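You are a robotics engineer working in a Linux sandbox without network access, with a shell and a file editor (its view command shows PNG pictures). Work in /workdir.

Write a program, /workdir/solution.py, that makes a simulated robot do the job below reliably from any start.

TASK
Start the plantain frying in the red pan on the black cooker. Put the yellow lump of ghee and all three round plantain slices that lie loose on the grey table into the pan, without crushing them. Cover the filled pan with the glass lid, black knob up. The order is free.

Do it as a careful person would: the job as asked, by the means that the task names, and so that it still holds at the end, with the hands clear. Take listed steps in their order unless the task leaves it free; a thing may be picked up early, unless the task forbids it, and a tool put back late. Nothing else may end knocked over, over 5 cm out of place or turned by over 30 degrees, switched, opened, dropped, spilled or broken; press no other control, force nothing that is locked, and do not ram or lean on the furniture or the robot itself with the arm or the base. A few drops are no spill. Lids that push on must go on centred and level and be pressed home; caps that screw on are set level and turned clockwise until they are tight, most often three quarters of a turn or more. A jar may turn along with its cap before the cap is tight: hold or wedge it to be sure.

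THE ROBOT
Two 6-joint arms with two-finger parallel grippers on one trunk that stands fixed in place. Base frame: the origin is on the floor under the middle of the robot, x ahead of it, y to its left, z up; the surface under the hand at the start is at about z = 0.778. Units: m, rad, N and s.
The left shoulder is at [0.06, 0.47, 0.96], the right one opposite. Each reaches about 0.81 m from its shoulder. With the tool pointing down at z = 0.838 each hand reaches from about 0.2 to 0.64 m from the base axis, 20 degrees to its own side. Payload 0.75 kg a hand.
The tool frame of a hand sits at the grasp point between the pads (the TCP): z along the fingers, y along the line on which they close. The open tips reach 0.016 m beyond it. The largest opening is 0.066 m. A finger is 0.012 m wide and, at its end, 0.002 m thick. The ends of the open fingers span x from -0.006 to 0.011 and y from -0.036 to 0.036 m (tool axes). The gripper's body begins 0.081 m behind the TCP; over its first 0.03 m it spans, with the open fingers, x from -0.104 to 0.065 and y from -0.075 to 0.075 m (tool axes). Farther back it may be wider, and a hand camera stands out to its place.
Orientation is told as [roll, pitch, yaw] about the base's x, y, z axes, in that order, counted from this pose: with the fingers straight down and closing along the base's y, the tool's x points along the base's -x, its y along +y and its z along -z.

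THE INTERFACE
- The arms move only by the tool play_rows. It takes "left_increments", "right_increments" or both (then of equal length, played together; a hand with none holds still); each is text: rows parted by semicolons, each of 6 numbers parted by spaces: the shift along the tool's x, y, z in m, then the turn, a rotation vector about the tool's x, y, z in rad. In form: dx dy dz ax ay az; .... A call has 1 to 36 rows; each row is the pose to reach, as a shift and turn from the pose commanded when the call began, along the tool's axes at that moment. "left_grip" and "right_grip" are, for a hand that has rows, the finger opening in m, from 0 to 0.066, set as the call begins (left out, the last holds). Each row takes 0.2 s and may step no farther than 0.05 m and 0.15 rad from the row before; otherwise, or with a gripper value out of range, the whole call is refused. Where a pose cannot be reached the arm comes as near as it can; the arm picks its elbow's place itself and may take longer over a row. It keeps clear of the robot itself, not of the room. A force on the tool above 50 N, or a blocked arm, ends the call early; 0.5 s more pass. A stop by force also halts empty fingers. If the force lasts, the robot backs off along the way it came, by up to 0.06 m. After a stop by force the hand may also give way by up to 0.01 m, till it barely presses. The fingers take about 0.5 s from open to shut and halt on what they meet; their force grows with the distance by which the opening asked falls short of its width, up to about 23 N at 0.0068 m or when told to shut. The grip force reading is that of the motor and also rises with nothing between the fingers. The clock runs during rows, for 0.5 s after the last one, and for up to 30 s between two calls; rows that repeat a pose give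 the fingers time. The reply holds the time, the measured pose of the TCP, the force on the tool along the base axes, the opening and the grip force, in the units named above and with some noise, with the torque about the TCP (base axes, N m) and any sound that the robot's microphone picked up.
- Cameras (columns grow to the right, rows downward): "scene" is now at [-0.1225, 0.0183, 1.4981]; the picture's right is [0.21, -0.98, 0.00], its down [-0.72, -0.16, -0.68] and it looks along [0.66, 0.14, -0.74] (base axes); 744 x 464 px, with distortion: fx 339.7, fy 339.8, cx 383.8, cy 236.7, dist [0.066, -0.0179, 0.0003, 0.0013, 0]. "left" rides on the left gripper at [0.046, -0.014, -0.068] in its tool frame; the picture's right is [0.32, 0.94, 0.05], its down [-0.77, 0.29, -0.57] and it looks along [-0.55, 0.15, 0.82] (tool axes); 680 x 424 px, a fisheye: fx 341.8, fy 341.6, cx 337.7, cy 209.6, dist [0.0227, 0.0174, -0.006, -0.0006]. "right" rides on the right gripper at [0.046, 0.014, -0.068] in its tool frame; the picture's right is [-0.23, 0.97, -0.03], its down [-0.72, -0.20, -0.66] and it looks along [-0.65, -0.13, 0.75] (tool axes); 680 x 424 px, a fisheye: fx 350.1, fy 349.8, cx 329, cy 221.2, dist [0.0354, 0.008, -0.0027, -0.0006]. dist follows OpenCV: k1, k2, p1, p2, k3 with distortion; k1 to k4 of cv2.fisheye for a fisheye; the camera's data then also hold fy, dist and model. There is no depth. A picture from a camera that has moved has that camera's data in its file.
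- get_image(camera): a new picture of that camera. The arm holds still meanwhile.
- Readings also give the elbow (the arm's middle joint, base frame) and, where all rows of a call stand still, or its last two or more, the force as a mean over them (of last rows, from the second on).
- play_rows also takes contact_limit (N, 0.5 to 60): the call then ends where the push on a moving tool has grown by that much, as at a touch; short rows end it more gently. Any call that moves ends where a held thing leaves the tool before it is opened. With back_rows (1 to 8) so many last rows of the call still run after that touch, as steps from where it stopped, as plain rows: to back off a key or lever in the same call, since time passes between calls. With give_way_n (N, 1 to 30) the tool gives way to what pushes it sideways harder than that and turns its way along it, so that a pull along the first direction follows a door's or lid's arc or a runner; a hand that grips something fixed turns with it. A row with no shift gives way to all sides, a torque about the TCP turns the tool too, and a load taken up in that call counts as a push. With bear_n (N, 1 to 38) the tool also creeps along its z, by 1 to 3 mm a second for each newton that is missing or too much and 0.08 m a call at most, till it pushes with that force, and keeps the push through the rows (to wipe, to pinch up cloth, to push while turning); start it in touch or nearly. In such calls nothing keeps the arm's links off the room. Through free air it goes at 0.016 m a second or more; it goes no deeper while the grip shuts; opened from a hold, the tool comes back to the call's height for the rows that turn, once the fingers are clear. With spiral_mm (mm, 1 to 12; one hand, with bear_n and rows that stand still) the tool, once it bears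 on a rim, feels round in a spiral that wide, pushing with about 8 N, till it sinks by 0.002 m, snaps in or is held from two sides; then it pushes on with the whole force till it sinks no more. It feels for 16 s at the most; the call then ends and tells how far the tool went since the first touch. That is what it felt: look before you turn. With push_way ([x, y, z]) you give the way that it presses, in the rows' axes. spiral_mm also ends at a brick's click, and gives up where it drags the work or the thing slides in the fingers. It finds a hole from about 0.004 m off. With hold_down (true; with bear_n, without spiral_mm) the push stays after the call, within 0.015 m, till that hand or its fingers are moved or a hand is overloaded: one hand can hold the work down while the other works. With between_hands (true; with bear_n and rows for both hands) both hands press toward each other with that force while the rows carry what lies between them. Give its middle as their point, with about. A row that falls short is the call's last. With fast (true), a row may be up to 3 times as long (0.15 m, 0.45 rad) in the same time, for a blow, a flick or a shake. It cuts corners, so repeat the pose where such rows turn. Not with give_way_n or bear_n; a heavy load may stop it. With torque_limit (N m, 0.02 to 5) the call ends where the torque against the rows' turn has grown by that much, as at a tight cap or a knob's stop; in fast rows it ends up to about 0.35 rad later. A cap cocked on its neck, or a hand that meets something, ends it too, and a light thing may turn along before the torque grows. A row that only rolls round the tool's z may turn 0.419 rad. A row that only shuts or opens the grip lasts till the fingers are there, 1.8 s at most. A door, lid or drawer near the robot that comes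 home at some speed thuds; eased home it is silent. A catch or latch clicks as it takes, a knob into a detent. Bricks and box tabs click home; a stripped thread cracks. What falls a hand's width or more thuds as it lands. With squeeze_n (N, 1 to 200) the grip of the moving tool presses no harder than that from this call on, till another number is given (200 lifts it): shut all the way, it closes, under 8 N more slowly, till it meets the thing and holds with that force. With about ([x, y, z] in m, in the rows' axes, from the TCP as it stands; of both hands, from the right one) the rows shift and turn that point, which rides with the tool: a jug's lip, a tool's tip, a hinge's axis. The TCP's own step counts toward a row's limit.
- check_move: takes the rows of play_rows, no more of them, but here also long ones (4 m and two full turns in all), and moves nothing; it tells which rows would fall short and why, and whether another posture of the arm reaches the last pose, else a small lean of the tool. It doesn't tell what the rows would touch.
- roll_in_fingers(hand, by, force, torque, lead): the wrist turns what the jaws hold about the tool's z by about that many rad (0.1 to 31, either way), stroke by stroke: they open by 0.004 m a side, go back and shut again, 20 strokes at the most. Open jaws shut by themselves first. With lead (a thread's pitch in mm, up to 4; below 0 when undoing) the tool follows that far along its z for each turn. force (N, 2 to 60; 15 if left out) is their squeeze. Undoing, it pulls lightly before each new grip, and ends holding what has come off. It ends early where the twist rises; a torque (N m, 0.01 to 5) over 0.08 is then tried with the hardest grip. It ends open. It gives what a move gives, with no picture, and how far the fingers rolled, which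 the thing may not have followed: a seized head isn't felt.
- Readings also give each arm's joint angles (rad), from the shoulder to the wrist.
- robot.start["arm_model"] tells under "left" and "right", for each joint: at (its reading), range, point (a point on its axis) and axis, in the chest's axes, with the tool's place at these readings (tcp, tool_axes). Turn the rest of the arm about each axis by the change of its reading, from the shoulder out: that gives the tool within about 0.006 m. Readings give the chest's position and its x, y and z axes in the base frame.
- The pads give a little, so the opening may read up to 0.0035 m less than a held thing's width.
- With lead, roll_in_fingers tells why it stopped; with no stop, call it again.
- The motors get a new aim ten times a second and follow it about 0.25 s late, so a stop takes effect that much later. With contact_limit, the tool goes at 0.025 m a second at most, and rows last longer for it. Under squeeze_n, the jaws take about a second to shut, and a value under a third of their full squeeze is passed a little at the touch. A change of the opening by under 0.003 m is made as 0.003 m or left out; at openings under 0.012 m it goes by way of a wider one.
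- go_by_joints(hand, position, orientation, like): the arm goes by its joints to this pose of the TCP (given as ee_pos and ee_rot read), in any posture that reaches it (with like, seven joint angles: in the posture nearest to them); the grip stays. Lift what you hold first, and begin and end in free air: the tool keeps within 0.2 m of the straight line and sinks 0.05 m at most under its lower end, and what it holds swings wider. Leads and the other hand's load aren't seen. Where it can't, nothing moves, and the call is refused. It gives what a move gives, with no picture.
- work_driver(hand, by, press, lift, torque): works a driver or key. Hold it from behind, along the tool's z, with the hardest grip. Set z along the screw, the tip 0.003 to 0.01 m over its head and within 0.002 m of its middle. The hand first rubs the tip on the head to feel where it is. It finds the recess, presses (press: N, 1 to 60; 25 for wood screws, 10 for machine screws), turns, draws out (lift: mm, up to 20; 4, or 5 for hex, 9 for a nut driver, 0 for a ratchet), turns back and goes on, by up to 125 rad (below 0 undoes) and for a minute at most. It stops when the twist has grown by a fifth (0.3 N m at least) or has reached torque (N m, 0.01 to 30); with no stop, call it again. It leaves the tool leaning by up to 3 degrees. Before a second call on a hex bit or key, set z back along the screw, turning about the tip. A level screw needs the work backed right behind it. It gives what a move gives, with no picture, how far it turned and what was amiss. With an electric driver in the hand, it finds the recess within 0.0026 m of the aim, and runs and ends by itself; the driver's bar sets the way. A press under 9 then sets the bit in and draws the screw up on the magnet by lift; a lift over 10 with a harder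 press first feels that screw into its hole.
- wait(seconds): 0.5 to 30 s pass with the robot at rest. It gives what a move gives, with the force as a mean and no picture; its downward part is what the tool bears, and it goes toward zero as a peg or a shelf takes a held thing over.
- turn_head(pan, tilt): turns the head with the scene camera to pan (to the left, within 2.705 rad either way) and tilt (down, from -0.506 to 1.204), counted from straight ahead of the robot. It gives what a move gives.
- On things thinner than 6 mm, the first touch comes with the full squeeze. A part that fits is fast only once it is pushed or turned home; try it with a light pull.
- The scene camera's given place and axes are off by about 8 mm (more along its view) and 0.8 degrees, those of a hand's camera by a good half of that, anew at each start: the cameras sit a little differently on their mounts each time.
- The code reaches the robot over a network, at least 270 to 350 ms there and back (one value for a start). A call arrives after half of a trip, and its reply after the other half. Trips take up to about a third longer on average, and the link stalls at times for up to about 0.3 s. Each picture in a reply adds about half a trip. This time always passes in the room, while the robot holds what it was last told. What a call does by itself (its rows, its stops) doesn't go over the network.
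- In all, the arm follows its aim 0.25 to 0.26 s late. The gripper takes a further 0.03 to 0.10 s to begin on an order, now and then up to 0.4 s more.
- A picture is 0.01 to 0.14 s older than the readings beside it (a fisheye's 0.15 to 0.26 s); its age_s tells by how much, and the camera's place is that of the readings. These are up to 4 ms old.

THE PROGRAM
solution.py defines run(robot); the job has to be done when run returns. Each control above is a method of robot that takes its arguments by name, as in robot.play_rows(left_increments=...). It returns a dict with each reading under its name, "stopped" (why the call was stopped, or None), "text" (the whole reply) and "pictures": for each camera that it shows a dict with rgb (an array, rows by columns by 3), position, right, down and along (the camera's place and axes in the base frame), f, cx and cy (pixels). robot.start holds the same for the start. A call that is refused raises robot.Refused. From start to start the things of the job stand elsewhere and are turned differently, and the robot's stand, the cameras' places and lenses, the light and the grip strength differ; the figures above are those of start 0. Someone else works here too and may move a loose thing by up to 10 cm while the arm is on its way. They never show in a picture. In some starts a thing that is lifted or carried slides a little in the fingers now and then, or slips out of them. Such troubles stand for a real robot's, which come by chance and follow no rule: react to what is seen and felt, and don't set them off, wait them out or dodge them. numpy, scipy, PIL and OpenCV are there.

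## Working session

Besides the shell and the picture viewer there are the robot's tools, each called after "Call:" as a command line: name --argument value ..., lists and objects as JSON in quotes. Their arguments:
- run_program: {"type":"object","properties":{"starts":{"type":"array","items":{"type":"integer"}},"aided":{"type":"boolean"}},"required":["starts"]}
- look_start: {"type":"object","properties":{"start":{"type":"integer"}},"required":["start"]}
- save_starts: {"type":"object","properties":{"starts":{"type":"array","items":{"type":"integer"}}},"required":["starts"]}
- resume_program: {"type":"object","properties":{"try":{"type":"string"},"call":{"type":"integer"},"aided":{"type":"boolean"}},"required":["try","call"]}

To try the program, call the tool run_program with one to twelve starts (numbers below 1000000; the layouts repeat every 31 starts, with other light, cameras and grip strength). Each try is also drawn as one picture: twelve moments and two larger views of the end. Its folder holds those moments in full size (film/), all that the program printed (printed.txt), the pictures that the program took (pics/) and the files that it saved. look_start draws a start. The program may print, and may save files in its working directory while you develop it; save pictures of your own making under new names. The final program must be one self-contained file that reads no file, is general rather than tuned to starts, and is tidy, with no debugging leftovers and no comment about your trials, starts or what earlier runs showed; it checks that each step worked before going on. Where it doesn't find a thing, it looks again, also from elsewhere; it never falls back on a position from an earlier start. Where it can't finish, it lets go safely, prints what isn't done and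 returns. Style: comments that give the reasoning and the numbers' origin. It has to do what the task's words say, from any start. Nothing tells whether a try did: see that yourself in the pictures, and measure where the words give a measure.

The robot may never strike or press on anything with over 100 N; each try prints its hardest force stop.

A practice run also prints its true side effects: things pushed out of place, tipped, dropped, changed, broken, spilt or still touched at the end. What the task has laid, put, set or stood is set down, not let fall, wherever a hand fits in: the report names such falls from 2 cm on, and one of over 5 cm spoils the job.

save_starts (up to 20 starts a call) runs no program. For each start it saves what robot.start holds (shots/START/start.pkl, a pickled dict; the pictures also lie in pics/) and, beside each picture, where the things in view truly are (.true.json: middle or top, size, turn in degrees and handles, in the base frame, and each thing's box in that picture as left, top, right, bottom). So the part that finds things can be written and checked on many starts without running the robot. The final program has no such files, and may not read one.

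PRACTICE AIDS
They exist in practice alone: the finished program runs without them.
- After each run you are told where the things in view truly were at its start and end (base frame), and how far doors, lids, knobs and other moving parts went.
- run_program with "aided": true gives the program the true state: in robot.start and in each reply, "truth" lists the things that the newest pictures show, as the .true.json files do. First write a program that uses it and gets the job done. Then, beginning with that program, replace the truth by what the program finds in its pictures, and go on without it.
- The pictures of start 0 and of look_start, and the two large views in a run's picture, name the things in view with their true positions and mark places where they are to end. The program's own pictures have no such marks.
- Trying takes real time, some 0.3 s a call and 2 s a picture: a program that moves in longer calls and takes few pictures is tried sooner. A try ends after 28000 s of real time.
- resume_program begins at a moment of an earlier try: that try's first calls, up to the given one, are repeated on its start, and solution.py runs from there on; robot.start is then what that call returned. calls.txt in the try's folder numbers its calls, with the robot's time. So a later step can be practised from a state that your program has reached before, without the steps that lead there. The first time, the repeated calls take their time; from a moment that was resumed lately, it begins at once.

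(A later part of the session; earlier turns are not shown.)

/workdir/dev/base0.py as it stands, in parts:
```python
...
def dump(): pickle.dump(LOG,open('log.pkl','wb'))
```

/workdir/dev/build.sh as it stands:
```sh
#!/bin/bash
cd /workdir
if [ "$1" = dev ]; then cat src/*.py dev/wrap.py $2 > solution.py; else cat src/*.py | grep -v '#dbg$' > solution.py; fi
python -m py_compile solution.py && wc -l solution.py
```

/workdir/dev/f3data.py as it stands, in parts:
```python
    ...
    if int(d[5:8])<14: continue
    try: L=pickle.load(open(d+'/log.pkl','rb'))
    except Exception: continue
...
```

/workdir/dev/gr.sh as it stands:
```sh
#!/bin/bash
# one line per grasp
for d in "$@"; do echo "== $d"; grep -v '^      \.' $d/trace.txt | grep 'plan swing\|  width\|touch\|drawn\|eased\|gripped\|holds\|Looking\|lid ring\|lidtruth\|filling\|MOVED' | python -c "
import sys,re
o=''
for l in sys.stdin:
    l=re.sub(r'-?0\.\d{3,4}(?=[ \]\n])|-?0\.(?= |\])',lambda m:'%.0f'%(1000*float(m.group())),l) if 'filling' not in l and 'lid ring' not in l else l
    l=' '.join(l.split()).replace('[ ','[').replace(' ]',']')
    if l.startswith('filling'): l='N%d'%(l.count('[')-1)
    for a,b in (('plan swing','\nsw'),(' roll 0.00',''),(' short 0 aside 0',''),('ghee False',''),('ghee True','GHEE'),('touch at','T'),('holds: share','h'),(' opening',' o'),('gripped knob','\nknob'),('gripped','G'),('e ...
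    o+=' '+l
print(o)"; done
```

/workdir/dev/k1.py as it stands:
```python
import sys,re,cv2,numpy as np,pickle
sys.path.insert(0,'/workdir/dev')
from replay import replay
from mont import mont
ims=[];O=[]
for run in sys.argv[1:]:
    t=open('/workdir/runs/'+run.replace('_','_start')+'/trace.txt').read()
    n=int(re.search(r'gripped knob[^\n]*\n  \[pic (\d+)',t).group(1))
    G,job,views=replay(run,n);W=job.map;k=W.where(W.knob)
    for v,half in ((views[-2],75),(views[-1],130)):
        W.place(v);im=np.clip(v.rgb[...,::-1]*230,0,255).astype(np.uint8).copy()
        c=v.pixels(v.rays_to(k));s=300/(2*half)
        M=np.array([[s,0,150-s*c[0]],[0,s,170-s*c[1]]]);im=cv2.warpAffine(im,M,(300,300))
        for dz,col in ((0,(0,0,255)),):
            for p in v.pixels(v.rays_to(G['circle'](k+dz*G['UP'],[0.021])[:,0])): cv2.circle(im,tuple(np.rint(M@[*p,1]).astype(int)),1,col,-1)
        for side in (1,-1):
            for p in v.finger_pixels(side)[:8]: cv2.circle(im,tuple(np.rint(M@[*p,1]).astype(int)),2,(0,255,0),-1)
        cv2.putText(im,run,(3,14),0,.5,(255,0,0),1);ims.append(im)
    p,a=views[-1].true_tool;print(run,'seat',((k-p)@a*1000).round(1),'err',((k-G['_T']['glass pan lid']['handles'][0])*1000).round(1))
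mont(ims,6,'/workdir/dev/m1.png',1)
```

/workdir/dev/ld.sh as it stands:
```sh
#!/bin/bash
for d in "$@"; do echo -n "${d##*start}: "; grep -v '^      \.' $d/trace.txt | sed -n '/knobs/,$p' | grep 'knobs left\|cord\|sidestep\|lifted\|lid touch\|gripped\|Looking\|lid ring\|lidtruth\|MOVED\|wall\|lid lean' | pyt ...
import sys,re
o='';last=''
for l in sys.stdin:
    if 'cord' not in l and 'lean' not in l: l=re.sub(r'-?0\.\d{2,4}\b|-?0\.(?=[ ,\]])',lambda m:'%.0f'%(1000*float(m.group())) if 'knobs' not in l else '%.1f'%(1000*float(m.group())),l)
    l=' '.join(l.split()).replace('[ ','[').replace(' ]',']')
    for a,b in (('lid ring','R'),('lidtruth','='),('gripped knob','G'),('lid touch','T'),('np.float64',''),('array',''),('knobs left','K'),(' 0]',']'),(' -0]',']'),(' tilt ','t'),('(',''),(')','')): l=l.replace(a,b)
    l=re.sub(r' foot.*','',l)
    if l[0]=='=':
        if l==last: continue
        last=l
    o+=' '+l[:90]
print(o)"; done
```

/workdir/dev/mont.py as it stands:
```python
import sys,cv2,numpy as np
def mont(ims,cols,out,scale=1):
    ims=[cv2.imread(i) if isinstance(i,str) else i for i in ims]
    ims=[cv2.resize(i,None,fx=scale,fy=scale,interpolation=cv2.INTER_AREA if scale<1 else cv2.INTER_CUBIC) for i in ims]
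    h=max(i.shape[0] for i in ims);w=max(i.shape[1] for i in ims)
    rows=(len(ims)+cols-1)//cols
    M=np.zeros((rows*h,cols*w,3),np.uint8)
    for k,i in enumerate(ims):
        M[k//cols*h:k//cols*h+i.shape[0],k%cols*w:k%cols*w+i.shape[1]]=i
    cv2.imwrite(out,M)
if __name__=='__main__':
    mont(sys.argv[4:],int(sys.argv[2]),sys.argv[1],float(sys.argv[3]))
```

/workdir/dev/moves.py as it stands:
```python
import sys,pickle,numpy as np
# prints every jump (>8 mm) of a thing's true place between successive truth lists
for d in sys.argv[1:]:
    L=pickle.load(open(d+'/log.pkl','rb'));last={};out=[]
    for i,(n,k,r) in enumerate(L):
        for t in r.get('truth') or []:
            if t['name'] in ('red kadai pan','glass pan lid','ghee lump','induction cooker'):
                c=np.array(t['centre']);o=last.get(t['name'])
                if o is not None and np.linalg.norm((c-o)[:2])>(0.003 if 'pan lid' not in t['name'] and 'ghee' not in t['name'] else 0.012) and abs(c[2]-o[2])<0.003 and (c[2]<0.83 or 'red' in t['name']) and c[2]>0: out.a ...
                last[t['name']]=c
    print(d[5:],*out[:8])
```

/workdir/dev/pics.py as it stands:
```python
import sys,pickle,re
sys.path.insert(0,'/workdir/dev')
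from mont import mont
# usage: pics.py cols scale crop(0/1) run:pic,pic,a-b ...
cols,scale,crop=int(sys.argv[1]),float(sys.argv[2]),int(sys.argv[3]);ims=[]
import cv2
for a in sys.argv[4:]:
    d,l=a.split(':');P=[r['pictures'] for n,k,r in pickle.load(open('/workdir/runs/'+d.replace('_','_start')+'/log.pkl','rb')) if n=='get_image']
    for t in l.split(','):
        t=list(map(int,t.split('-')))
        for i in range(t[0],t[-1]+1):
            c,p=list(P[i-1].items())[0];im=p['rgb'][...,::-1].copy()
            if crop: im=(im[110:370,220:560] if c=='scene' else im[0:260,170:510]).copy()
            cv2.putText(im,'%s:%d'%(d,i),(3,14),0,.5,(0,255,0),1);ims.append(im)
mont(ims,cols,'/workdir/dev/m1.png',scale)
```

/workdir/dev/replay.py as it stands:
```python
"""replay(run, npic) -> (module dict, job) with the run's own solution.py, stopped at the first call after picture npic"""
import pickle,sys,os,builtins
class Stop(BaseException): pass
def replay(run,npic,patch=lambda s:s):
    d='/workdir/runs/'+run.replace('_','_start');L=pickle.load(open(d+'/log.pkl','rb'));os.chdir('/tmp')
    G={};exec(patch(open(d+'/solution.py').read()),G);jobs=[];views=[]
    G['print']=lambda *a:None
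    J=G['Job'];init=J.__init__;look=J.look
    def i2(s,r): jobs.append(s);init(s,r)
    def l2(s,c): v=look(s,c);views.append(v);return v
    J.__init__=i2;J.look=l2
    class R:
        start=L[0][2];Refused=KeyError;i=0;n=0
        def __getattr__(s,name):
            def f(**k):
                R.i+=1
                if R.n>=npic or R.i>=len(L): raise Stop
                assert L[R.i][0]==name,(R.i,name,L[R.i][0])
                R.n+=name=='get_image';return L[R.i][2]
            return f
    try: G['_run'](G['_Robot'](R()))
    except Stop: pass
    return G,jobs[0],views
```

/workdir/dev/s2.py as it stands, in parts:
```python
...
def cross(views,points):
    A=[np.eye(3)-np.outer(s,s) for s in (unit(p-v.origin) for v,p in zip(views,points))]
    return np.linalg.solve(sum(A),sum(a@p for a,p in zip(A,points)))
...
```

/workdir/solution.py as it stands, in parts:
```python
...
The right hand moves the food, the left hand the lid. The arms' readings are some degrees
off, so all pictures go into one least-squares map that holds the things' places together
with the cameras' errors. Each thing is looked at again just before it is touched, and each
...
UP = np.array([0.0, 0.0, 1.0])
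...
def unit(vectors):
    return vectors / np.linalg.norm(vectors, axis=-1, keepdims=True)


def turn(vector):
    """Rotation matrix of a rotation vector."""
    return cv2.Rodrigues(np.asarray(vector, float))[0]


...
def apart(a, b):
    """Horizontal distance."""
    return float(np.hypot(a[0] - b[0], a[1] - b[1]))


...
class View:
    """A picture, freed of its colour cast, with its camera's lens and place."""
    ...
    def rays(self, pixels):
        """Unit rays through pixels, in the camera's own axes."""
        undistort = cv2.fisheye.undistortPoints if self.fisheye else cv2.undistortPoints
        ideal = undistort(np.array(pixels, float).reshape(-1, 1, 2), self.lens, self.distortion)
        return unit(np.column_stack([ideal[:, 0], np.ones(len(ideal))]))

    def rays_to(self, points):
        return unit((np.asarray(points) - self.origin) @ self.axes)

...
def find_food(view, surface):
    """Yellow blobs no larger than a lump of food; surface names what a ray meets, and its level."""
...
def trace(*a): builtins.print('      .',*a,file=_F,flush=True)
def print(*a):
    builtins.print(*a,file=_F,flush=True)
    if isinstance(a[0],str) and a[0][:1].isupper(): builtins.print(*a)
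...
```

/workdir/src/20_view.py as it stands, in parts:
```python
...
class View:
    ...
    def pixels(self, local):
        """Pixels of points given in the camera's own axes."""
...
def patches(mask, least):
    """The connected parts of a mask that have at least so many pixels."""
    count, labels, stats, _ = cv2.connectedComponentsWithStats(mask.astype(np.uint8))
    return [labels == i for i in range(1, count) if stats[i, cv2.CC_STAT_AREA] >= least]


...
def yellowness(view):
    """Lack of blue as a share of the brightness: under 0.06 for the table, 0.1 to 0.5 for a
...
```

```bash
cd /workdir; dev/ld.sh runs/027_start{107,90,65,18,25,27,29,30} | sed 's/K \[\[[^G]*G/G/g'; dev/gr.sh runs/027_start26 | cut -c1-220
```

```text
107:  G [-1 -1 -1] 40 b 2.0 wall [-1 -2] R [-8 3 35] = [-6 2 80]t1 T [2 1] b 3.6 R [3 2 9] = [5 0 53]t1 R [3 2 8] = [5 0 52]t0 R [1 -0 4] = [3 -2 50]t2 R [1 -0 4] = [2 -1 50]t2 R [1 -0 4]
90:  G [1] 38 b 2.4 wall [0 0] R [-4 2 41] = [-3 2 91]t2 T [2 1 -10] b 3.6 R [3 1 -3] = [2 0 47]t0 R [3 1 -3] R [1 1 -2] = [-1 1 47]t0 R [1 1 -2]
65:  G [2 -1 -1] 37 b 1.2 sidestep [-39 14 18] wall [0 -0] R [-1 8 33] = [-2 6 82]t3 T [0 -1 -1] b 3.9 R [0 -1 3] = [0 -3 50]t2 R [1 -1 2] R [0 -1 2] R [0 -1 2] = [0 -3 49]t1 R [3 1 -2] = [1 1 47]t0
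18:  G [1 0 -1] 38 b 1.8 Looking again: the left arm halted: stopped in row 8 left hand: the held thing left the to G [0 -0 -2] 38 b 2.0 sidestep [-6 40 5] wall [-1 1] R [-3 1 18] = [-3 2 69]t4 T [3 0 -8] b 4.8 R [3 1 -2] = [3 0 47]t1 R [2 1 -3] = [2 0 46]t0 R [2 1 -3] R [1 -0 -3] = [0 -1 46]t0 R [-4 -1 -3] = [-1 -1 46]t0
25:  G [1 0 1] 38 b 3.0 wall [-0 1] R [-7 -0 34] = [-6 -1 82]t3 T [-0 0 -8] b 4.9 R [3 -1 -2] = [2 -1 47]t0 R [2 -0 -1] = [1 -1 47]t0 R [2 -0 -2] = [0 0 47]t0 R [2 -0 -1]
27:  G [0 2 1] 38 b 1.7 wall [-6 2] R [-7 -2 3] = [-6 -1 51]t1 T [-6 -3 -4] b 4.0 R [-6 -2 3] = [-5 -2 51]t2 lifted [-4 2 18] R [2 -1 -2] = [2 -1 47]t0 R [0 1 -2] = [0 1 47]t0 R [0 1 -1]
29:  G [0 -0 -1] 40 b 2.4 sidestep [-29 29 24] wall [-4 2] R [1 3 41] = [1 3 91]t1 T [0 -1 -8] b 3.5 R [2 -2 -2] = [0 -2 46]t0 R [2 -2 -2] = [0 -1 46]t0 R [1 -1 -2] = [-1 -1 46]t0 R [1 -1 -2]
30:  G [1 -2 -1] 38 b 1.9 wall [-0 0] R [0 4 35] = [0 3 83]t2 T [2 -1 -8] b 3.3 R [3 -1 -1] = [2 -1 47]t0 R [2 -1 -1] = [2 0 47]t0 R [-0 1] = [-1 2 46]t0 R [0 1 -1] = [-1 1 46]t0
== runs/027_start26
 N0 
sw 0.00 lean 0.35 w 39 w 39  T [-0 -1 -4] b 5.4 E [-1 -1 2] b -1.5 h 1.00 o 66 G [-0 -1 2] o 34 b -0.2 h 1.00 o 34 h 1.00 o 34 N1 
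sw 0.14 lean 0.53 w 39 w 42  T [2 2 0] b 4.8 E [3 2 2] b -0.5 h 0.98 o 66 G [3 3 3] o 35 b 0.1 h 1.00 o 35 Looking again: the right arm halted: stopped in row 11 (right hand): the held thing left the tool; the commanded 
sw 0.86 lean 0.80 short 4 aside -33 w 43 w 40  drawn from [-0 2 -1] b 4.3 drawn [31 -45 -0] b 4.7 N1 
sw 0.00 lean 0.33 short 0 aside -33 w 41 w 41  drawn from [4 3 -1] b 4.9 drawn [25 -53 -7] b 2.3 N1 
sw -0.27 lean 0.60 w 38 w 37  T [0 -0 0] b 5.1 E [1 -0 0] b 1.2 h 1.00 o 66 G [1 0 0] o 33 b 0.3 h 1.00 o 30 h 1.00 o 30 N2 
sw 0.90 lean 0.85 short 0 aside -4 w 42 w 41 GHEE T [-0 1 -0] b 4.4 E [-0 1 0] b -1.8 h 1.00 o 66 G [-1 1 0] o 63 b -1.1 G [1 2 3] o 46 b -1.6 G [1 2 1] o 32 b -2.1 h 0.86 o 32 h 1.00 o 32 N6 N8 
sw 1.22 lean 0.38 short 12 aside 33 w 42 w 40  drawn from [1 -1 -5] b 4.0 drawn [20 -49 -6] b 2.4 N5 
sw 1.26 lean 0.38 short 14 aside 33 w 41 w 40  drawn from [1 -1 -6] b 3.8 drawn [23 -53 -5] b 1.3 N5 
sw 1.26 lean 0.38 short 16 aside 33 w 41 Looking again: a piece of food is no longer where it was. N5 
sw 1.26 lean 0.38 short 16 aside 33 w 41 w 39  drawn from [-1 -1 -5] b 3.9 drawn [21 -48 -6] b 1.8 N5 
sw 1.26 lean 0.38 short 18 aside 33 w 42 w 40  drawn from [-0 -1 -6] b 3.4 drawn [21 -52 -5] b 2.1 N5 
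sw 1.26 lean 0.38 short 20 aside 33 w 42 w 40  drawn from [-1 1 -5] b 3.4 drawn [25 -54 -2] b 2.1 N5 Looking again: no more food is seen. N5 
sw 1.26 lean 0.38 short 18 aside 33 w 41 w 39  drawn from [-2 0 -5] b 2.7 drawn [26 -54 -2] b 2.2 N5
```

```bash
cd /workdir; grep -v '^      \.' runs/027_start26/trace.txt | sed -n '/row 11/,$p' | grep -v "rim \|easiest\|food shift" | cut -c1-150 | head -70
```

```text
Looking again: the right arm halted: stopped in row 11 (right hand): the held thing left the tool; the commanded pose is now the measured one.
  lay at [0.044 0.    0.   ] swing 0.00 lean 0.50 tilt 0.03
  [pic 21 call 84 scene]
  [pic 22 call 85 right]
  holds: share 0.00 opening 0.0342
  release at [0.0021 0.0001 0.0499] b 1.9
  [pic 23 call 92 right]
  filling [[-0.004, -0.044]]
Looking again: a piece of food has slipped away.
  [pic 24 call 95 right]
  filling [[-0.004, -0.045]]
  [pic 25 call 98 scene]
  new food scene cooker [ 0.5309 -0.1355  0.8464] 41/54 y0.37
  [pic 26 call 101 right]
  new food right table [ 0.6606 -0.18    0.7866] 41/54 y0.73
  new food right table [ 0.7172 -0.2184  0.7866] 37/43 y0.34
  [pic 27 call 104 right]
  [pic 28 call 106 right]
  [pic 29 call 108 right]
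  report survey table -0.1 corner [12.9 -9.4 -0.7] pan [12.  -7.2  3.6] [ 14.8 -10.2  -1.7] [ 13.  -10.4   1.5] [ 13.2 -12.9   0.6]
  plan swing 0.86 lean 0.80 short 0.004 aside -0.033 width 0.043
  close look lean 0.65 distance 0.16
  [pic 30 call 111 right]
  report hover table -0.1 corner [12.3 -9.7 -0.8] pan [11.6 -7.3  3.6] [ 14.1 -11.2  -1.2] [ 12.5 -10.7   1.5] [ 12.3 -13.6   0.7]
  width 0.0403 ghee False
  drawn from [-0.0002  0.0015 -0.0006] b 4.3
  [pic 31 call 119 right]
  drawn [ 0.0312 -0.045  -0.0005] b 4.7
  [pic 32 call 121 right]
  [pic 33 call 126 right]
  filling [[-0.006, -0.045]]
  [pic 34 call 129 scene]
  [pic 35 call 132 right]
  new food right table [ 0.66   -0.1803  0.7872] 42/54 y0.74
  new food right table [ 0.7166 -0.2188  0.7872] 36/43 y0.34
  [pic 36 call 135 right]
  [pic 37 call 138 right]
  [pic 38 call 142 right]
  new food right cooker [ 0.5622 -0.1776  0.847 ] 39/51 y0.37
  [pic 39 call 144 right]
  [pic 40 call 146 right]
  report survey table 1.2 corner [ 11.7 -10.    0.2] pan [11.2 -7.9  4.7] [ 11.6 -10.1   1.2] [ 13.1 -11.2   0.3] [ 11.8 -13.3   1.6]
  plan swing 0.00 lean 0.33 short 0.000 aside -0.033 width 0.041
  close look lean 0.33 distance 0.16
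  [pic 41 call 149 right]
  report hover table 1.2 corner [ 11.7 -10.    0.3] pan [11.2 -7.9  4.7] [ 11.7 -10.3   1.5] [ 13.  -11.2   0.4] [ 11.7 -13.3   1.7]
  width 0.0414 ghee False
  drawn from [ 0.0043  0.0028 -0.0011] b 4.9
  [pic 42 call 158 right]
  drawn [ 0.0246 -0.0531 -0.007 ] b 2.3
  [pic 43 call 160 right]
  [pic 44 call 165 right]
  filling [[-0.007, -0.046]]
  [pic 45 call 168 scene]
  [pic 46 call 171 right]
  new food right table [ 0.6595 -0.1807  0.7883] 41/54 y0.74
  new food right table [ 0.7159 -0.2192  0.7883] 36/43 y0.34
  [pic 47 call 174 right]
  [pic 48 call 177 right]
  [pic 49 call 181 right]
  [pic 50 call 185 right]
  [pic 51 call 188 right]
  report survey table 2.3 corner [ 11.  -10.5   1.3] pan [10.9 -8.6  5.6] [ 12.1 -12.1   1.5] [ 10.9 -13.9   2.6]
  plan swing -0.27 lean 0.60 short 0.000 aside 0.000 width 0.038
  close look lean 0.60 distance 0.16
  [pic 52 call 191 right]
  report hover table 2.0 corner [ 11.3 -10.3   1.1] pan [11.1 -8.6  5.2] [ 12.3 -11.8   1.2] [ 11.2 -13.6   2.4]
  width 0.0366 ghee False
  touch at [ 0.0005 -0.0003  0.0001] b 5.1
  eased [ 0.0009 -0.0003  0.0001] b 1.2
```

```bash
cd /workdir; grep -B16 -A2 "Looking again: the right arm halted: stopped in row 11" runs/027_start26/trace.txt | sed 's/ q \[.*\]//' | cut -c1-130; dev/gr.sh runs/027_start107 | sed 's/Looking again: the right arm halted: stopped in//g; s/(right hand): the held thing left the tool; the commanded p*//g' | cut -c1-260;  python dev/pics.py 4 0.68 0 027_26:18-20,21,25,30,41,44
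```

```text
      . 104.9 r 2 cmd [ 0.6624 -0.258   0.8199] err [ -6.7  -1.3 -20.3] [-0.7  2.2  0.2] b -0.5 w 0.066 0.0 None
  eased [0.0028 0.0022 0.0016] b -0.5
  [pic 18 call 73 right]
  holds: share 0.98 opening 0.0660
      . 108.2 r 1 cmd [ 0.6624 -0.258   0.8199] err [ -6.2  -0.8 -19.3] [-0.6  2.1  0.2] b 0.1 w 0.0354 0.9 None
  gripped [0.0033 0.0027 0.0026] opening 0.0354 b 0.1
  [pic 19 call 75 right]
      . 110.7 r 6 cmd [ 0.668  -0.2563  0.85  ] err [ -8.6  -2.  -37.9] [-1.2  3.5  0.1] b -4.6 w 0.0354 0.9 None
      . 112.7 r 6 cmd [ 0.6722 -0.255   0.8801] err [ -6.7  -1.2 -35.3] [-1.1  3.3  0.2] b -3.9 w 0.0354 0.9 None
  [pic 20 call 78 right]
  holds: share 1.00 opening 0.0354
      . 115.3 r 7 cmd [ 0.6768 -0.2536  0.9705] err [ -2.4  -1.2 -39.4] [-1.3  3.7  0.1] b -4.9 w 0.0354 1.1 None
      . 116.8 r 3 cmd [ 0.6732 -0.2534  1.0233] err [  0.2  -0.5 -34.1] [-1.1  2.9 -0.1] b -3.5 w 0.0354 1.5 None
  easiest cost -0.59 room 0.0172 0.1082
  lay at [0.044 0.    0.   ] swing 0.00 lean 0.50 tilt 0.03
      . 120.2 r 19 cmd [ 0.4402 -0.0048  1.0058] err [  98.7 -106.3  -25.2] [  1.   -2.7 -11.3] b -0.1 w 0.0342 0.1 stopped in row
Looking again: the right arm halted: stopped in row 11 (right hand): the held thing left the tool; the commanded pose is now the m
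      . 121.7 r 3 cmd [ 0.5385 -0.1111  1.0254] err [-1.2 -0.2 -8.1] [-0.4  0.8  0.1] b -1.5 w 0.0342 0.0 None
  easiest cost -0.61 room 0.0177 0.1082
== runs/027_start107
 N0 
sw 0.00 lean 0.73 w 39 w 38  T [1 -0 3] b 4.3 T [-0 -0 1] b 4.3 E [0 -0 0] b -0.7 h 1.00 o 66 G [1 -1 1] o 34 b 0.5 h 1.00 o 34 h 0.84 o 34 N1 
sw 0.18 lean 0.85 w 39 w 38  T [-1 1 2] b 4.7 E [-1 2 1] b -0.4 h 0.94 o 66 G [1 2 3] o 34 b 0.2 h 0.80 o 34 h 0.71 o 34 N2 
sw -0.22 lean 0.95 short 0 aside -33 w 36 w 34  drawn from [0 -1 -2] b 5.6 drawn [-7 -4 -0] b -5.1 drawn [-13 -9 -1] b -3.8 drawn [-20 -16 -2] b -3.0 drawn [-27 -23 -2] b -3.0 N2 
sw 0.32 lean 0.90 short 0 aside -4 w 38 w 35  T [-0 0 0] b 5.2 E [0 -0 0] b -0.7 h 0.80 o 66 G [2 2 2] o 34 b -0.2  row 5 ose is now the measured one. h 0.65 o 28 h 0.59 o 28 N3 
sw 0.45 lean 0.98 short 4 aside -33 w 44 w 43 GHEE drawn from [0 -2 2] b 3.7 drawn [23 -51 -0] b 3.5 N3 
sw 0.45 lean 0.98 short 4 aside -33 w 43 w 42 GHEE drawn from [1 -0 1] b 3.1 drawn [23 -49 -1] b 1.5 N3 
sw 0.00 lean 0.88 w 39 w 37 GHEE T [-1 -1 -0] b 5.4 E [0 2 3] b 0.6 h 0.92 o 66  row 1 ose is now the measured one.  row 1 ose is now the measured one. h 0.67 o 27 h 0.00 o 27 N3 Looking again: a piece of food has slipped away. N3 
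sw 0.00 lean 0.88 w 33 w 32 GHEE T [1 -0 -1] b 7.0 E [2 -1 0] b 1.3 h 0.96 o 66 G [7 -6 0] o 50 b -0.1 G [7 -6 0] o 33 b -0.1 G [5 -1 0] o 23 b -0.4 h 0.82 o 22 h 0.76 o 22 N8 
knob [-1 -1 -1] 40 b 2.0 R [-0.0083 0.0031 0.0353] = [-6 2 0.08] tilt 1 foot 92 lid touch [2 1 0] b 3.6 R [0.0028 0.0023 0.0091] = [5 0 53] tilt 1 foot 67 R [0.0026 0.0019 0.0079] = [5 0 52] tilt 0 foot 67 R [0.0008 -0.0004 0.0037] = [3 -2 0.05] tilt 2 foot 61
```

View /workdir/dev/m1.png

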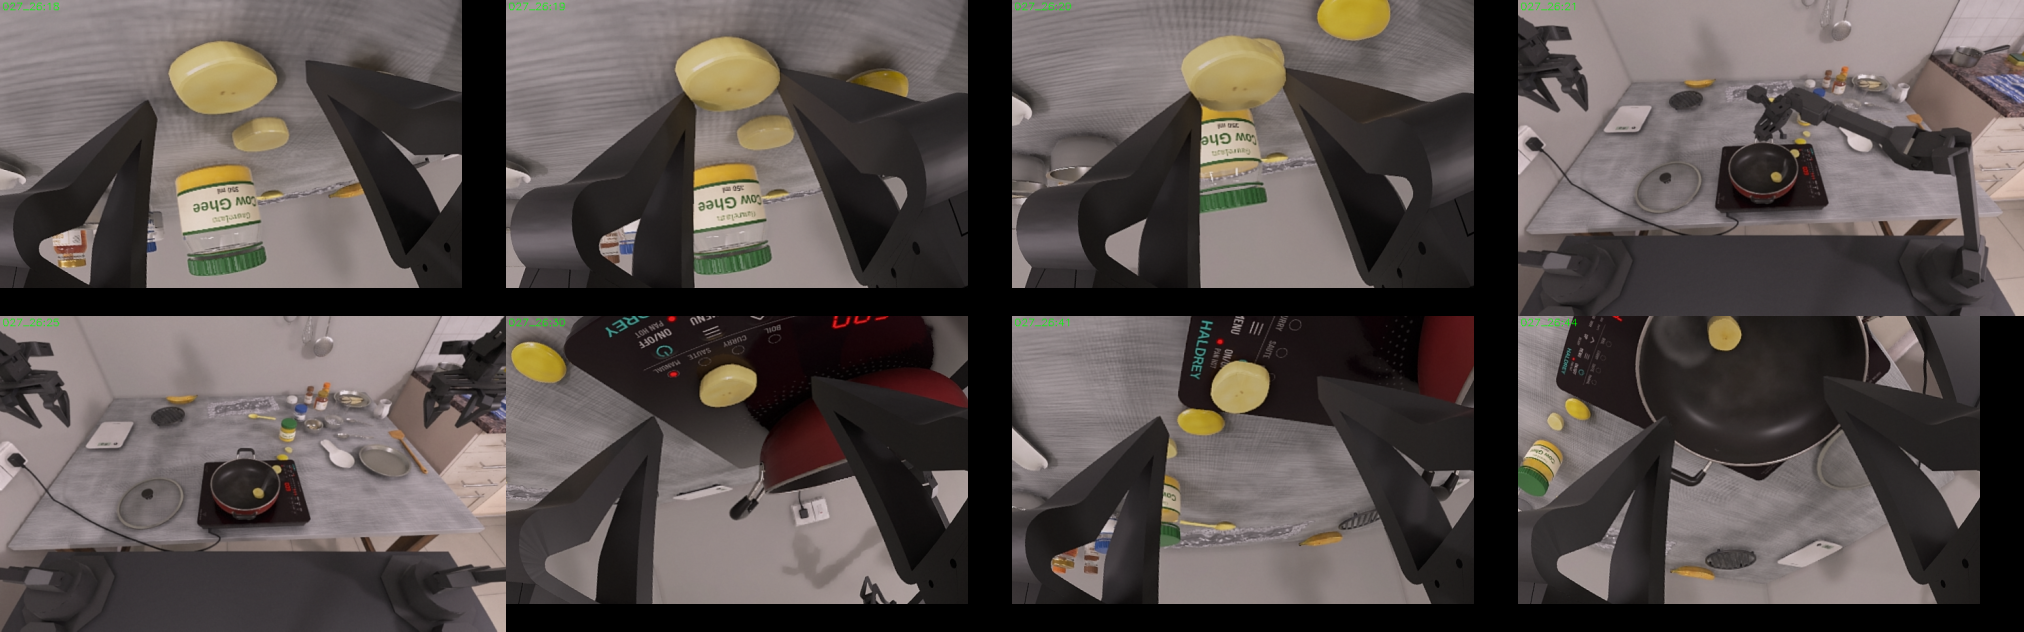

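```bash
cd /workdir; cat > dev/g1.py <<'EOF'
import sys,re,glob,pickle,numpy as np,cv2
sys.path.insert(0,'/workdir')
from solution import *
O=[]
for d in sorted(glob.glob('runs/01[789]_*')+glob.glob('runs/02[1237-9]_*')+glob.glob('runs/0[3-9]?_*')):
    try: t=open(d+'/trace.txt').read();tips=eval(re.findall(r'tips right (\{.*\})',t)[-1])
    except Exception: continue
    L=pickle.load(open(d+'/log.pkl','rb'))
    for m in re.finditer(r'  width (\S+) ghee (\w+)((?:(?!  width ).)*?)  eased \[([^\]]*)\][^\n]*\n  \[pic (\d+) call (\d+) right\](.*?)(?=  plan |\Z)',t,re.S):
        r=L[int(m.group(6))-1][2];v=View('right',L[int(m.group(6))][2]['pictures']['right'],r);p,a=v.tool
        tr=v.rays([np.median(tips[s],axis=0) for s in (1,-1)])
        c=p+a@[.008,0,.016];exp=unit(v.rays_to(c+np.outer([.035,-.035],a[:,1])).sum(0));got=unit(tr.sum(0))
        v.axes=v.axes@turn(np.cross(got,exp));e=np.array(m.group(4).split(),float)
        B=find_food(v,lambda *_:('table',c[2]-e[2]))
        if not B: continue
        b=min(B,key=lambda b:apart(b.centre,c));ah=np.cross(a[:,1],UP);rest=m.group(7).split('filling')[0]
        op=re.findall(r'share (\S+) opening (\S+)',rest);F=re.findall(r'w 0.0[1-5]\d* (\S+) q',rest)
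        out='MISS' if 'missed' in rest else 'SLIP' if float(op[-1][0])<.5 else ''
        short=float(re.findall(r'plan swing \S+ lean \S+ (?:short (\S+))?',t[:m.start()])[-1] or 0)
        lean=np.arcsin(-a[2,0]);plan=short+.002-.008*np.sin(lean)+.005*np.cos(lean)
        O.append((d[5:].replace('start','')+':'+m.group(5),m.group(2)=='True',lean,1e3*(b.centre-c)@ah,1e3*(plan-e@ah),1e3*(b.centre-c)@a[:,1],1e3*e[2],1e3*float(m.group(1)),1e3*float(op[-1][1]),np.median(np.array(F,float)) if F else 0,out))
pickle.dump(O,open('dev/g1.pkl','wb'))
for g in (False,True):
    S=[o for o in O if o[1]==g];A=np.array([o[2:10] for o in S]);print('ghee',g,len(S),'lean ahead expected side z width opening force');print(' mean',A.mean(0).round(1),'sd',A.std(0).round(1),'diff',(A[:,1]-A[:,2]).mean().round(1),(A[:,1]-A[:,2]).std().round(1))
    print(' pct ahead',np.percentile(A[:,1],[0,5,25,50,75,95,100]).round(1))
    for o in S:
        if o[-1]: print('  ',o[0],np.round(o[2:10],1),o[-1])
EOF
dev/build.sh; python dev/g1.py
```

```text
1645 solution.py
ghee False 98 lean ahead expected side z width opening force
 mean [ 0.6  0.8  0.6 10.5  0.8 38.9 34.7  2.5] sd [ 0.2 13.4  2.8 23.9  1.   2.  10.6  3.3] diff 0.3 12.5
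 pct ahead [-45.4 -24.3  -0.8   3.8   7.3  11.8  51.2]
   019_10:27 [ 0.5  0.4 -0.8  1.   6.4 36.6  0.   0. ] SLIP
   027_26:18 [ 0.5 -1.8 -0.9  0.7  1.6 41.6 34.2  0.2] SLIP
   027_65:18 [ 0.8  6.8 -0.6 59.8  0.4 41.6 34.1  0.4] MISS
ghee True 18 lean ahead expected side z width opening force
 mean [  0.7 139.2  -0.2 117.1   1.2  43.4  35.2   0.2] sd [2.000e-01 2.553e+02 1.900e+00 2.211e+02 1.200e+00 2.800e+00 1.480e+01
 1.000e-01] diff 139.4 255.3
 pct ahead [-41.1 -37.8   5.5  10.   88.  664.7 676.7]
   017_11:32 [  0.8 676.7  -1.5 672.8   0.8  42.6  36.    0. ] MISS
   017_47:79 [  0.9 -22.5   0.1   9.9   3.5  42.1  66.    0. ] SLIP
   018_45:44 [  0.9 -36.3   0.5 -32.7   0.8  50.8  43.7   0.1] MISS
```

```bash
cd /workdir; python - <<'EOF'
s=open('dev/g1.py').read()
i=s.index("        B=find_food");j=s.index("rest=m.group(7)")
s=s[:i]+'''        ah=np.cross(a[:,1],UP);ideal=c+.001*ah+.005*UP;px=v.pixels(v.rays_to(ideal));Y=yellowness(v)
        P=[np.argwhere(q)[:,::-1] for q in patches(cv2.morphologyEx((Y>.085).astype(np.uint8),cv2.MORPH_OPEN,np.ones((31,31),np.uint8)),2000)]
        if not P: continue
        q=min(P,key=lambda q:np.linalg.norm(q.mean(0)-px));ray=v.axes@v.rays(q.mean(0))[0];sight=unit(ideal-v.origin)
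        off=v.origin+ray*np.linalg.norm(ideal-v.origin)-ideal;perp=unit(np.cross(sight,a[:,1]));'''+s[j:]
s=s.replace("1e3*(b.centre-c)@ah,1e3*(plan-e@ah),1e3*(b.centre-c)@a[:,1]","1e3*off@perp,1e3*((plan-e@ah-.001)*ah+(.001-e[2])*UP)@perp,1e3*off@a[:,1]")
s+='''
    for o in sorted(S,key=lambda o:o[3])[:6]+sorted(S,key=lambda o:o[3])[-3:]: print('   ',o[0],np.round(o[2:10],1),o[-1])
'''
s=s.replace("O=[]","O=[];np.set_printoptions(suppress=True)")
open('dev/g1.py','w').write(s)
EOF
python dev/g1.py
```

```text
ghee False 108 lean ahead expected side z width opening force
 mean [ 0.6 -2.1  0.4 -1.6  0.8 39.  34.9  2.4] sd [ 0.2  3.5  1.8  4.   0.9  2.  10.5  3.1] diff -2.5 3.1
 pct ahead [-10.3  -5.1  -3.5  -2.2  -1.3   1.1  25.1]
   018_16:16 [ 0.8 -3.4 -1.6 -1.6  1.6 41.6 35.3  1.1] MISS
   019_10:27 [ 0.5 -8.3 -5.5  1.1  6.4 36.6  0.   0. ] SLIP
   027_26:18 [ 0.5 -3.9 -1.5  1.   1.6 41.6 34.2  0.2] SLIP
   027_65:18 [ 0.8 -2.1  0.2 -0.5  0.4 41.6 34.1  0.4] MISS
    017_47:71 [  0.9 -10.3   0.2   5.5   0.6  36.1  66.    0.1] 
    017_47:31 [ 0.8 -9.2 -2.4 -7.6  3.1 37.6 66.   0. ] 
    017_47:63 [ 0.9 -8.5 -0.8 -6.8  1.5 37.4 66.   0. ] 
    019_10:27 [ 0.5 -8.3 -5.5  1.1  6.4 36.6  0.   0. ] SLIP
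    017_10:25 [ 0.6 -7.2 -3.4 -1.6  3.5 37.  31.2  2. ] 
    027_65:33 [ 0.9 -5.2  2.5 -0.9 -1.6 36.3 30.9  2. ] 
    027_29:11 [ 0.1  4.   6.2 -0.9 -0.  37.9 34.   2.3] 
    022_24:11 [ 0.1  4.4  7.1 -1.7  0.1 37.7 34.1  2.6] 
    017_47:85 [  1.   25.1  -0.6 -25.4   1.5  35.7  66.    0. ] 
ghee True 35 lean ahead expected side z width opening force
 mean [ 0.8 -2.3 -0.5  1.1  1.2 43.8 36.1  0.2] sd [ 0.1  3.   1.2  3.4  1.1  4.5 12.3  0.2] diff -1.8 2.8
 pct ahead [-11.9  -5.5  -3.8  -2.1  -1.3   1.7   7.3]
   017_11:32 [ 0.8 -1.5 -0.4 -1.6  0.8 42.6 36.   0. ] MISS
   017_47:79 [  0.9 -11.9  -2.6  10.    3.5  42.1  66.    0. ] SLIP
   018_45:44 [ 0.9 -1.7  0.1 -2.1  0.8 50.8 43.7  0.1] MISS
   019_14:44 [ 0.9  0.6 -1.2  4.8  2.5 46.7 38.   0. ] MISS
   019_47:44 [ 0.9 -2.5 -0.4 -0.3  1.1 51.9 45.2  0.1] MISS
   023_78:44 [ 0.9 -4.4 -0.2 -1.3  0.8 47.8 39.1  0. ] MISS
   027_107:51 [ 0.9  4.3 -2.3 -3.3  2.8 36.6 27.4  0.1] SLIP
    017_47:79 [  0.9 -11.9  -2.6  10.    3.5  42.1  66.    0. ] SLIP
    027_65:40 [ 0.9 -5.6 -2.8  6.7  3.7 42.8 35.2  0.3] 
    017_9:32 [ 0.8 -5.5 -2.4 -0.2  2.5 42.2 33.6  0.1] 
    019_47:52 [ 0.9 -4.9 -1.   7.8  2.5 48.4 39.4  0.3] 
    027_30:32 [ 0.8 -4.7 -1.4  5.6  2.1 42.3 33.3  0.2] 
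    017_12:32 [ 0.8 -4.7 -1.5  2.4  1.8 43.2 35.5  0.1] 
    019_14:44 [ 0.9  0.6 -1.2  4.8  2.5 46.7 38.   0. ] MISS
    027_107:51 [ 0.9  4.3 -2.3 -3.3  2.8 36.6 27.4  0.1] SLIP
    027_107:61 [ 0.9  7.3  0.   2.4  0.4 31.9 22.5  0.8] 
```

```bash
cd /workdir; python - <<'EOF'
import re,glob,numpy as np
R=[]
for d in sorted(glob.glob('runs/01[78]_*')+glob.glob('runs/02[1237]_*')):
    t=open(d+'/trace.txt').read()
    for m in re.finditer(r'  width (\S+) ghee False((?:(?!  width ).)*?)  eased (.*?)(?=release at|missed|  plan |\Z)',t,re.S):
        x=re.findall(r'w (0.0[1-5]\d*) (\S+) q',m.group(3))
        x=[(float(a)*1e3,float(b)) for a,b in x if float(a)<float(m.group(1))]
        if len(x)>1: R.append((round(float(m.group(1))*1e3,1),*x[0],*x[-1],d[5:].replace('start','')))
R.sort(key=lambda r:r[2])
for r in R[:14]+R[-3:]: print('w %.1f first %.1f F %.1f last %.1f F %.1f %s'%r)
A=np.array([r[:5] for r in R]);print(len(A),np.percentile(A[:,2],[10,25,50,75,90]),np.percentile(A[:,4],[10,25,50,75,90]),np.percentile(A[:,0]-A[:,1],[10,50,90]),np.percentile(A[:,0]-A[:,3],[10,50,90]))
EOF
```

```text
w 37.6 first 29.9 F 0.0 last 29.9 F 0.0 017_47
w 37.4 first 26.9 F 0.0 last 26.5 F 0.1 017_47
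w 35.7 first 20.7 F 0.0 last 20.7 F 0.0 017_47
w 38.0 first 29.9 F 0.1 last 29.9 F 0.1 017_47
w 37.7 first 29.9 F 0.1 last 29.6 F 0.1 017_47
w 37.4 first 28.6 F 0.1 last 28.6 F 0.2 017_47
w 36.1 first 20.1 F 0.1 last 19.4 F 0.1 017_47
w 39.3 first 36.2 F 0.6 last 34.2 F 1.6 027_18
w 41.6 first 35.4 F 0.9 last 34.2 F 0.1 027_26
w 41.4 first 36.8 F 0.9 last 33.3 F 3.0 027_30
w 41.8 first 35.4 F 1.0 last 34.3 F 0.6 017_47
w 36.8 first 33.0 F 1.0 last 28.2 F 4.0 023_78
w 39.8 first 36.3 F 1.0 last 33.1 F 2.1 027_29
w 36.3 first 32.9 F 1.1 last 32.6 F 0.9 017_59
w 37.7 first 34.1 F 3.4 last 34.1 F 2.3 022_24
w 39.0 first 33.7 F 3.4 last 33.7 F 3.5 022_78
w 39.2 first 34.5 F 4.0 last 34.1 F 2.3 027_65
89 [0.9 1.5 2.2 2.5 3. ] [0.1 1.5 2.  2.5 3. ] [3.58 5.6  7.82] [4.4 6.2 8.1]
```

```bash
cd /workdir; python - <<'EOF'
import re,glob,numpy as np
R=[]
for d in sorted(glob.glob('runs/01[67]_*')+glob.glob('runs/02[1-7]_*')):
    t=open(d+'/trace.txt').read()
    for m in re.finditer(r'  cord \[([^\]]*)\](.*?)(?=  cord |lid touch|both hover|\Z)',t,re.S):
        v=np.array(m.group(1).split(),float);b=re.findall(r'b (-\d+\.\d) w 0.0[34]',m.group(2))
        R.append((np.linalg.norm(v),'%s:%.1f@%.0f b%s%s'%(d[5:].replace('start',''),np.linalg.norm(v),np.degrees(np.arctan2(v[1],v[0])),min(map(float,b)) if b else '',' SLIP' if 'held thing' in m.group(2) else '')))
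print(' | '.join(r[1] for r in sorted(R)))
EOF
grep -B7 "Looking again: the left arm" runs/027_start18/trace.txt | sed 's/ q \[.*\]//' | cut -c1-130;  grep -A14 "Looking again: the left arm" runs/027_start18/trace.txt | grep "pic\|knobs"; grep "lid hover" runs/027_start18/trace.txt; python dev/moves.py runs/027_start18 | tail -5
```

```text
025_26:0.0@-95 b-5.3 | 022_24:0.5@-119 b-5.9 | 027_18:1.3@-35 b SLIP | 025_18:1.3@-29 b-7.5 | 016_14:1.5@-72 b-6.2 | 027_25:1.6@-32 b-6.5 | 027_18:1.7@-78 b-7.8 | 017_12:1.8@-65 b-7.0 | 021_76:2.0@-54 b-6.9 | 017_59:2.2@-26 b-3.5 | 017_11:2.5@-153 b-6.3 | 027_90:2.5@-22 b-4.4 | 025_76:2.6@-52 b-7.2 | 027_107:2.7@-37 b-5.0 | 027_30:2.7@-23 b-4.9 | 016_28:2.8@-24 b | 016_28:2.8@-23 b-4.7 | 027_27:2.9@-71 b-6.3 | 024_78:3.0@-52 b-6.1 | 017_47:3.1@-95 b-5.9 | 017_9:3.2@-60 b-5.7 SLIP | 016_21:3.4@-32 b-5.5 | 016_3:3.5@168 b-4.8 | 025_22:3.6@-60 b-7.7 SLIP | 026_22:3.6@-60 b-8.1 | 017_10:3.8@-55 b-4.3 | 022_78:3.9@-92 b | 022_78:4.0@-91 b | 022_78:4.0@-91 b | 022_78:4.0@-92 b | 017_17:4.0@-18 b-4.0 | 027_29:4.0@-49 b-4.3 | 025_29:4.1@-51 b-4.5 | 022_78:4.1@-92 b | 022_78:4.2@-92 b | 023_78:4.2@-92 b-6.3 | 017_9:5.7@-41 b-5.7 | 017_54:6.3@-28 b-3.8 | 027_65:6.9@-23 b-4.3 | 016_3:7.9@-25 b SLIP | 016_13:8.8@-11 b-4.7 | 025_4:10.0@-20 b-5.5 | 016_4:10.5@-22 b-5.7 | 017_34:11.3@-23 b-6.7
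      . 272.3 l 1 cmd [0.5305 0.3713 0.85  ] err [-6.  -0.3 -6.1] [-0.   1.   0.4] b 2.0 w 0.066 0.1 None
      . 273.3 l 1 cmd [0.5302 0.3713 0.8466] err [-5.3 -0.5 -5.9] [0.  0.7 0. ] b 2.3 w 0.066 0.1 None
      . 274.3 l 1 cmd [0.5302 0.3713 0.8436] err [-4.7 -0.6 -5.2] [-0.   0.6  0.1] b 2.4 w 0.066 0.0 None
      . 276.0 l 1 cmd [0.5302 0.3713 0.8436] err [-5.1  0.1 -6.2] [0.  0.8 0.1] b 1.8 w 0.0378 25.7 None
  gripped knob [ 0.001   0.0004 -0.0008] 0.0378 b 1.8
  [pic 41 call 178 left]
      . 279.5 l 8 cmd [0.5423 0.3653 0.9322] err [ -6.8   1.  -27.7] [1.1 3.1 0. ] b 0.3 w 0.0 21.0 stopped in row 8 (left hand): 
Looking again: the left arm halted: stopped in row 8 (left hand): the held thing left the tool; the commanded pose is now the meas
  [pic 42 call 185 scene]
  [pic 43 call 187 left]
  [pic 44 call 190 left]
  knobs left [(array([-0.0041, -0.0051,  0.    ]), np.float64(0.0418))]
  report lid hover table 2.8 corner [ 3.  -3.4  2.2] pan [ 2.6 -3.1  6.4] knob [ 4.6 -1.   4.8]
  report lid hover table 3.7 corner [ 2.4 -3.3  3.1] pan [ 1.8 -3.3  7.2] knob [ 5.1 -2.   3.4]
027_start18 red k@236 [-3.  0.  0.]
```

```bash
cd /workdir; for d in runs/02[1-7]_*; do echo -n "${d:5:3}_${d##*start} "; grep "lid lean" $d/trace.txt | head -1 | awk '{printf "l%s ",$3}'; grep -B1 "gripped knob" $d/trace.txt | grep -o "w 0.0[0-9]* [0-9.]*" | tr '\n' ' '; echo -n "| "; done; echo; python dev/k1.py 027_18 027_65 027_25 027_90 027_107 026_22 | tr '\n' ' '
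```

```text
021_76 l0.72 w 0.0403 24.0 w 0.0393 23.9 w 0.0412 24.2 w 0.0398 23.9 w 0.0414 24.5 w 0.0413 24.2 | 022_24 l0.72 w 0.0381 32.1 | 022_78 l0.45 | 023_78 l0.45 w 0.0394 32.8 w 0.0388 33.2 w 0.0388 33.6 | 024_78 l0.45 w 0.0398 33.1 | 025_18 l0.72 w 0.0406 26.3 | 025_22 l0.72 w 0.0412 21.8 | 025_26 l0.48 w 0.0379 33.1 | 025_29 l0.60 w 0.0412 32.6 | 025_4 l0.33 w 0.0402 33.0 | 025_76 l0.72 w 0.0406 23.8 | 026_22 l0.72 w 0.04 21.8 | 027_107 l0.72 w 0.0396 27.1 | 027_18 l0.72 w 0.0378 25.7 w 0.0376 25.8 | 027_19 | 027_25 l0.72 w 0.0383 32.9 | 027_26 | 027_27 l0.72 w 0.0381 31.0 | 027_29 l0.63 w 0.0396 32.6 | 027_30 l0.60 w 0.0381 32.7 | 027_65 l0.51 w 0.0372 33.1 | 027_90 l0.63 w 0.038 33.4 | 
027_18 seat [ 2.3  0.5 -3.9] err [3.6 0.  4.8] 027_65 seat [ 2.4  2.4 -1. ] err [-2.3  3.8 -0.9] 027_25 seat [ 3.5  1.1 -2.5] err [-3.   2.6  2.9] 027_90 seat [ 2.2  2.2 -1.4] err [-1.1  5.4  1.3] 027_107 seat [ 0.3  0.5 -2.5] err [ 5.  -3.8  2.2] 026_22 seat [ 2.1 -0.3 -3. ] err [ 3.2 -1.   1.2] 
```

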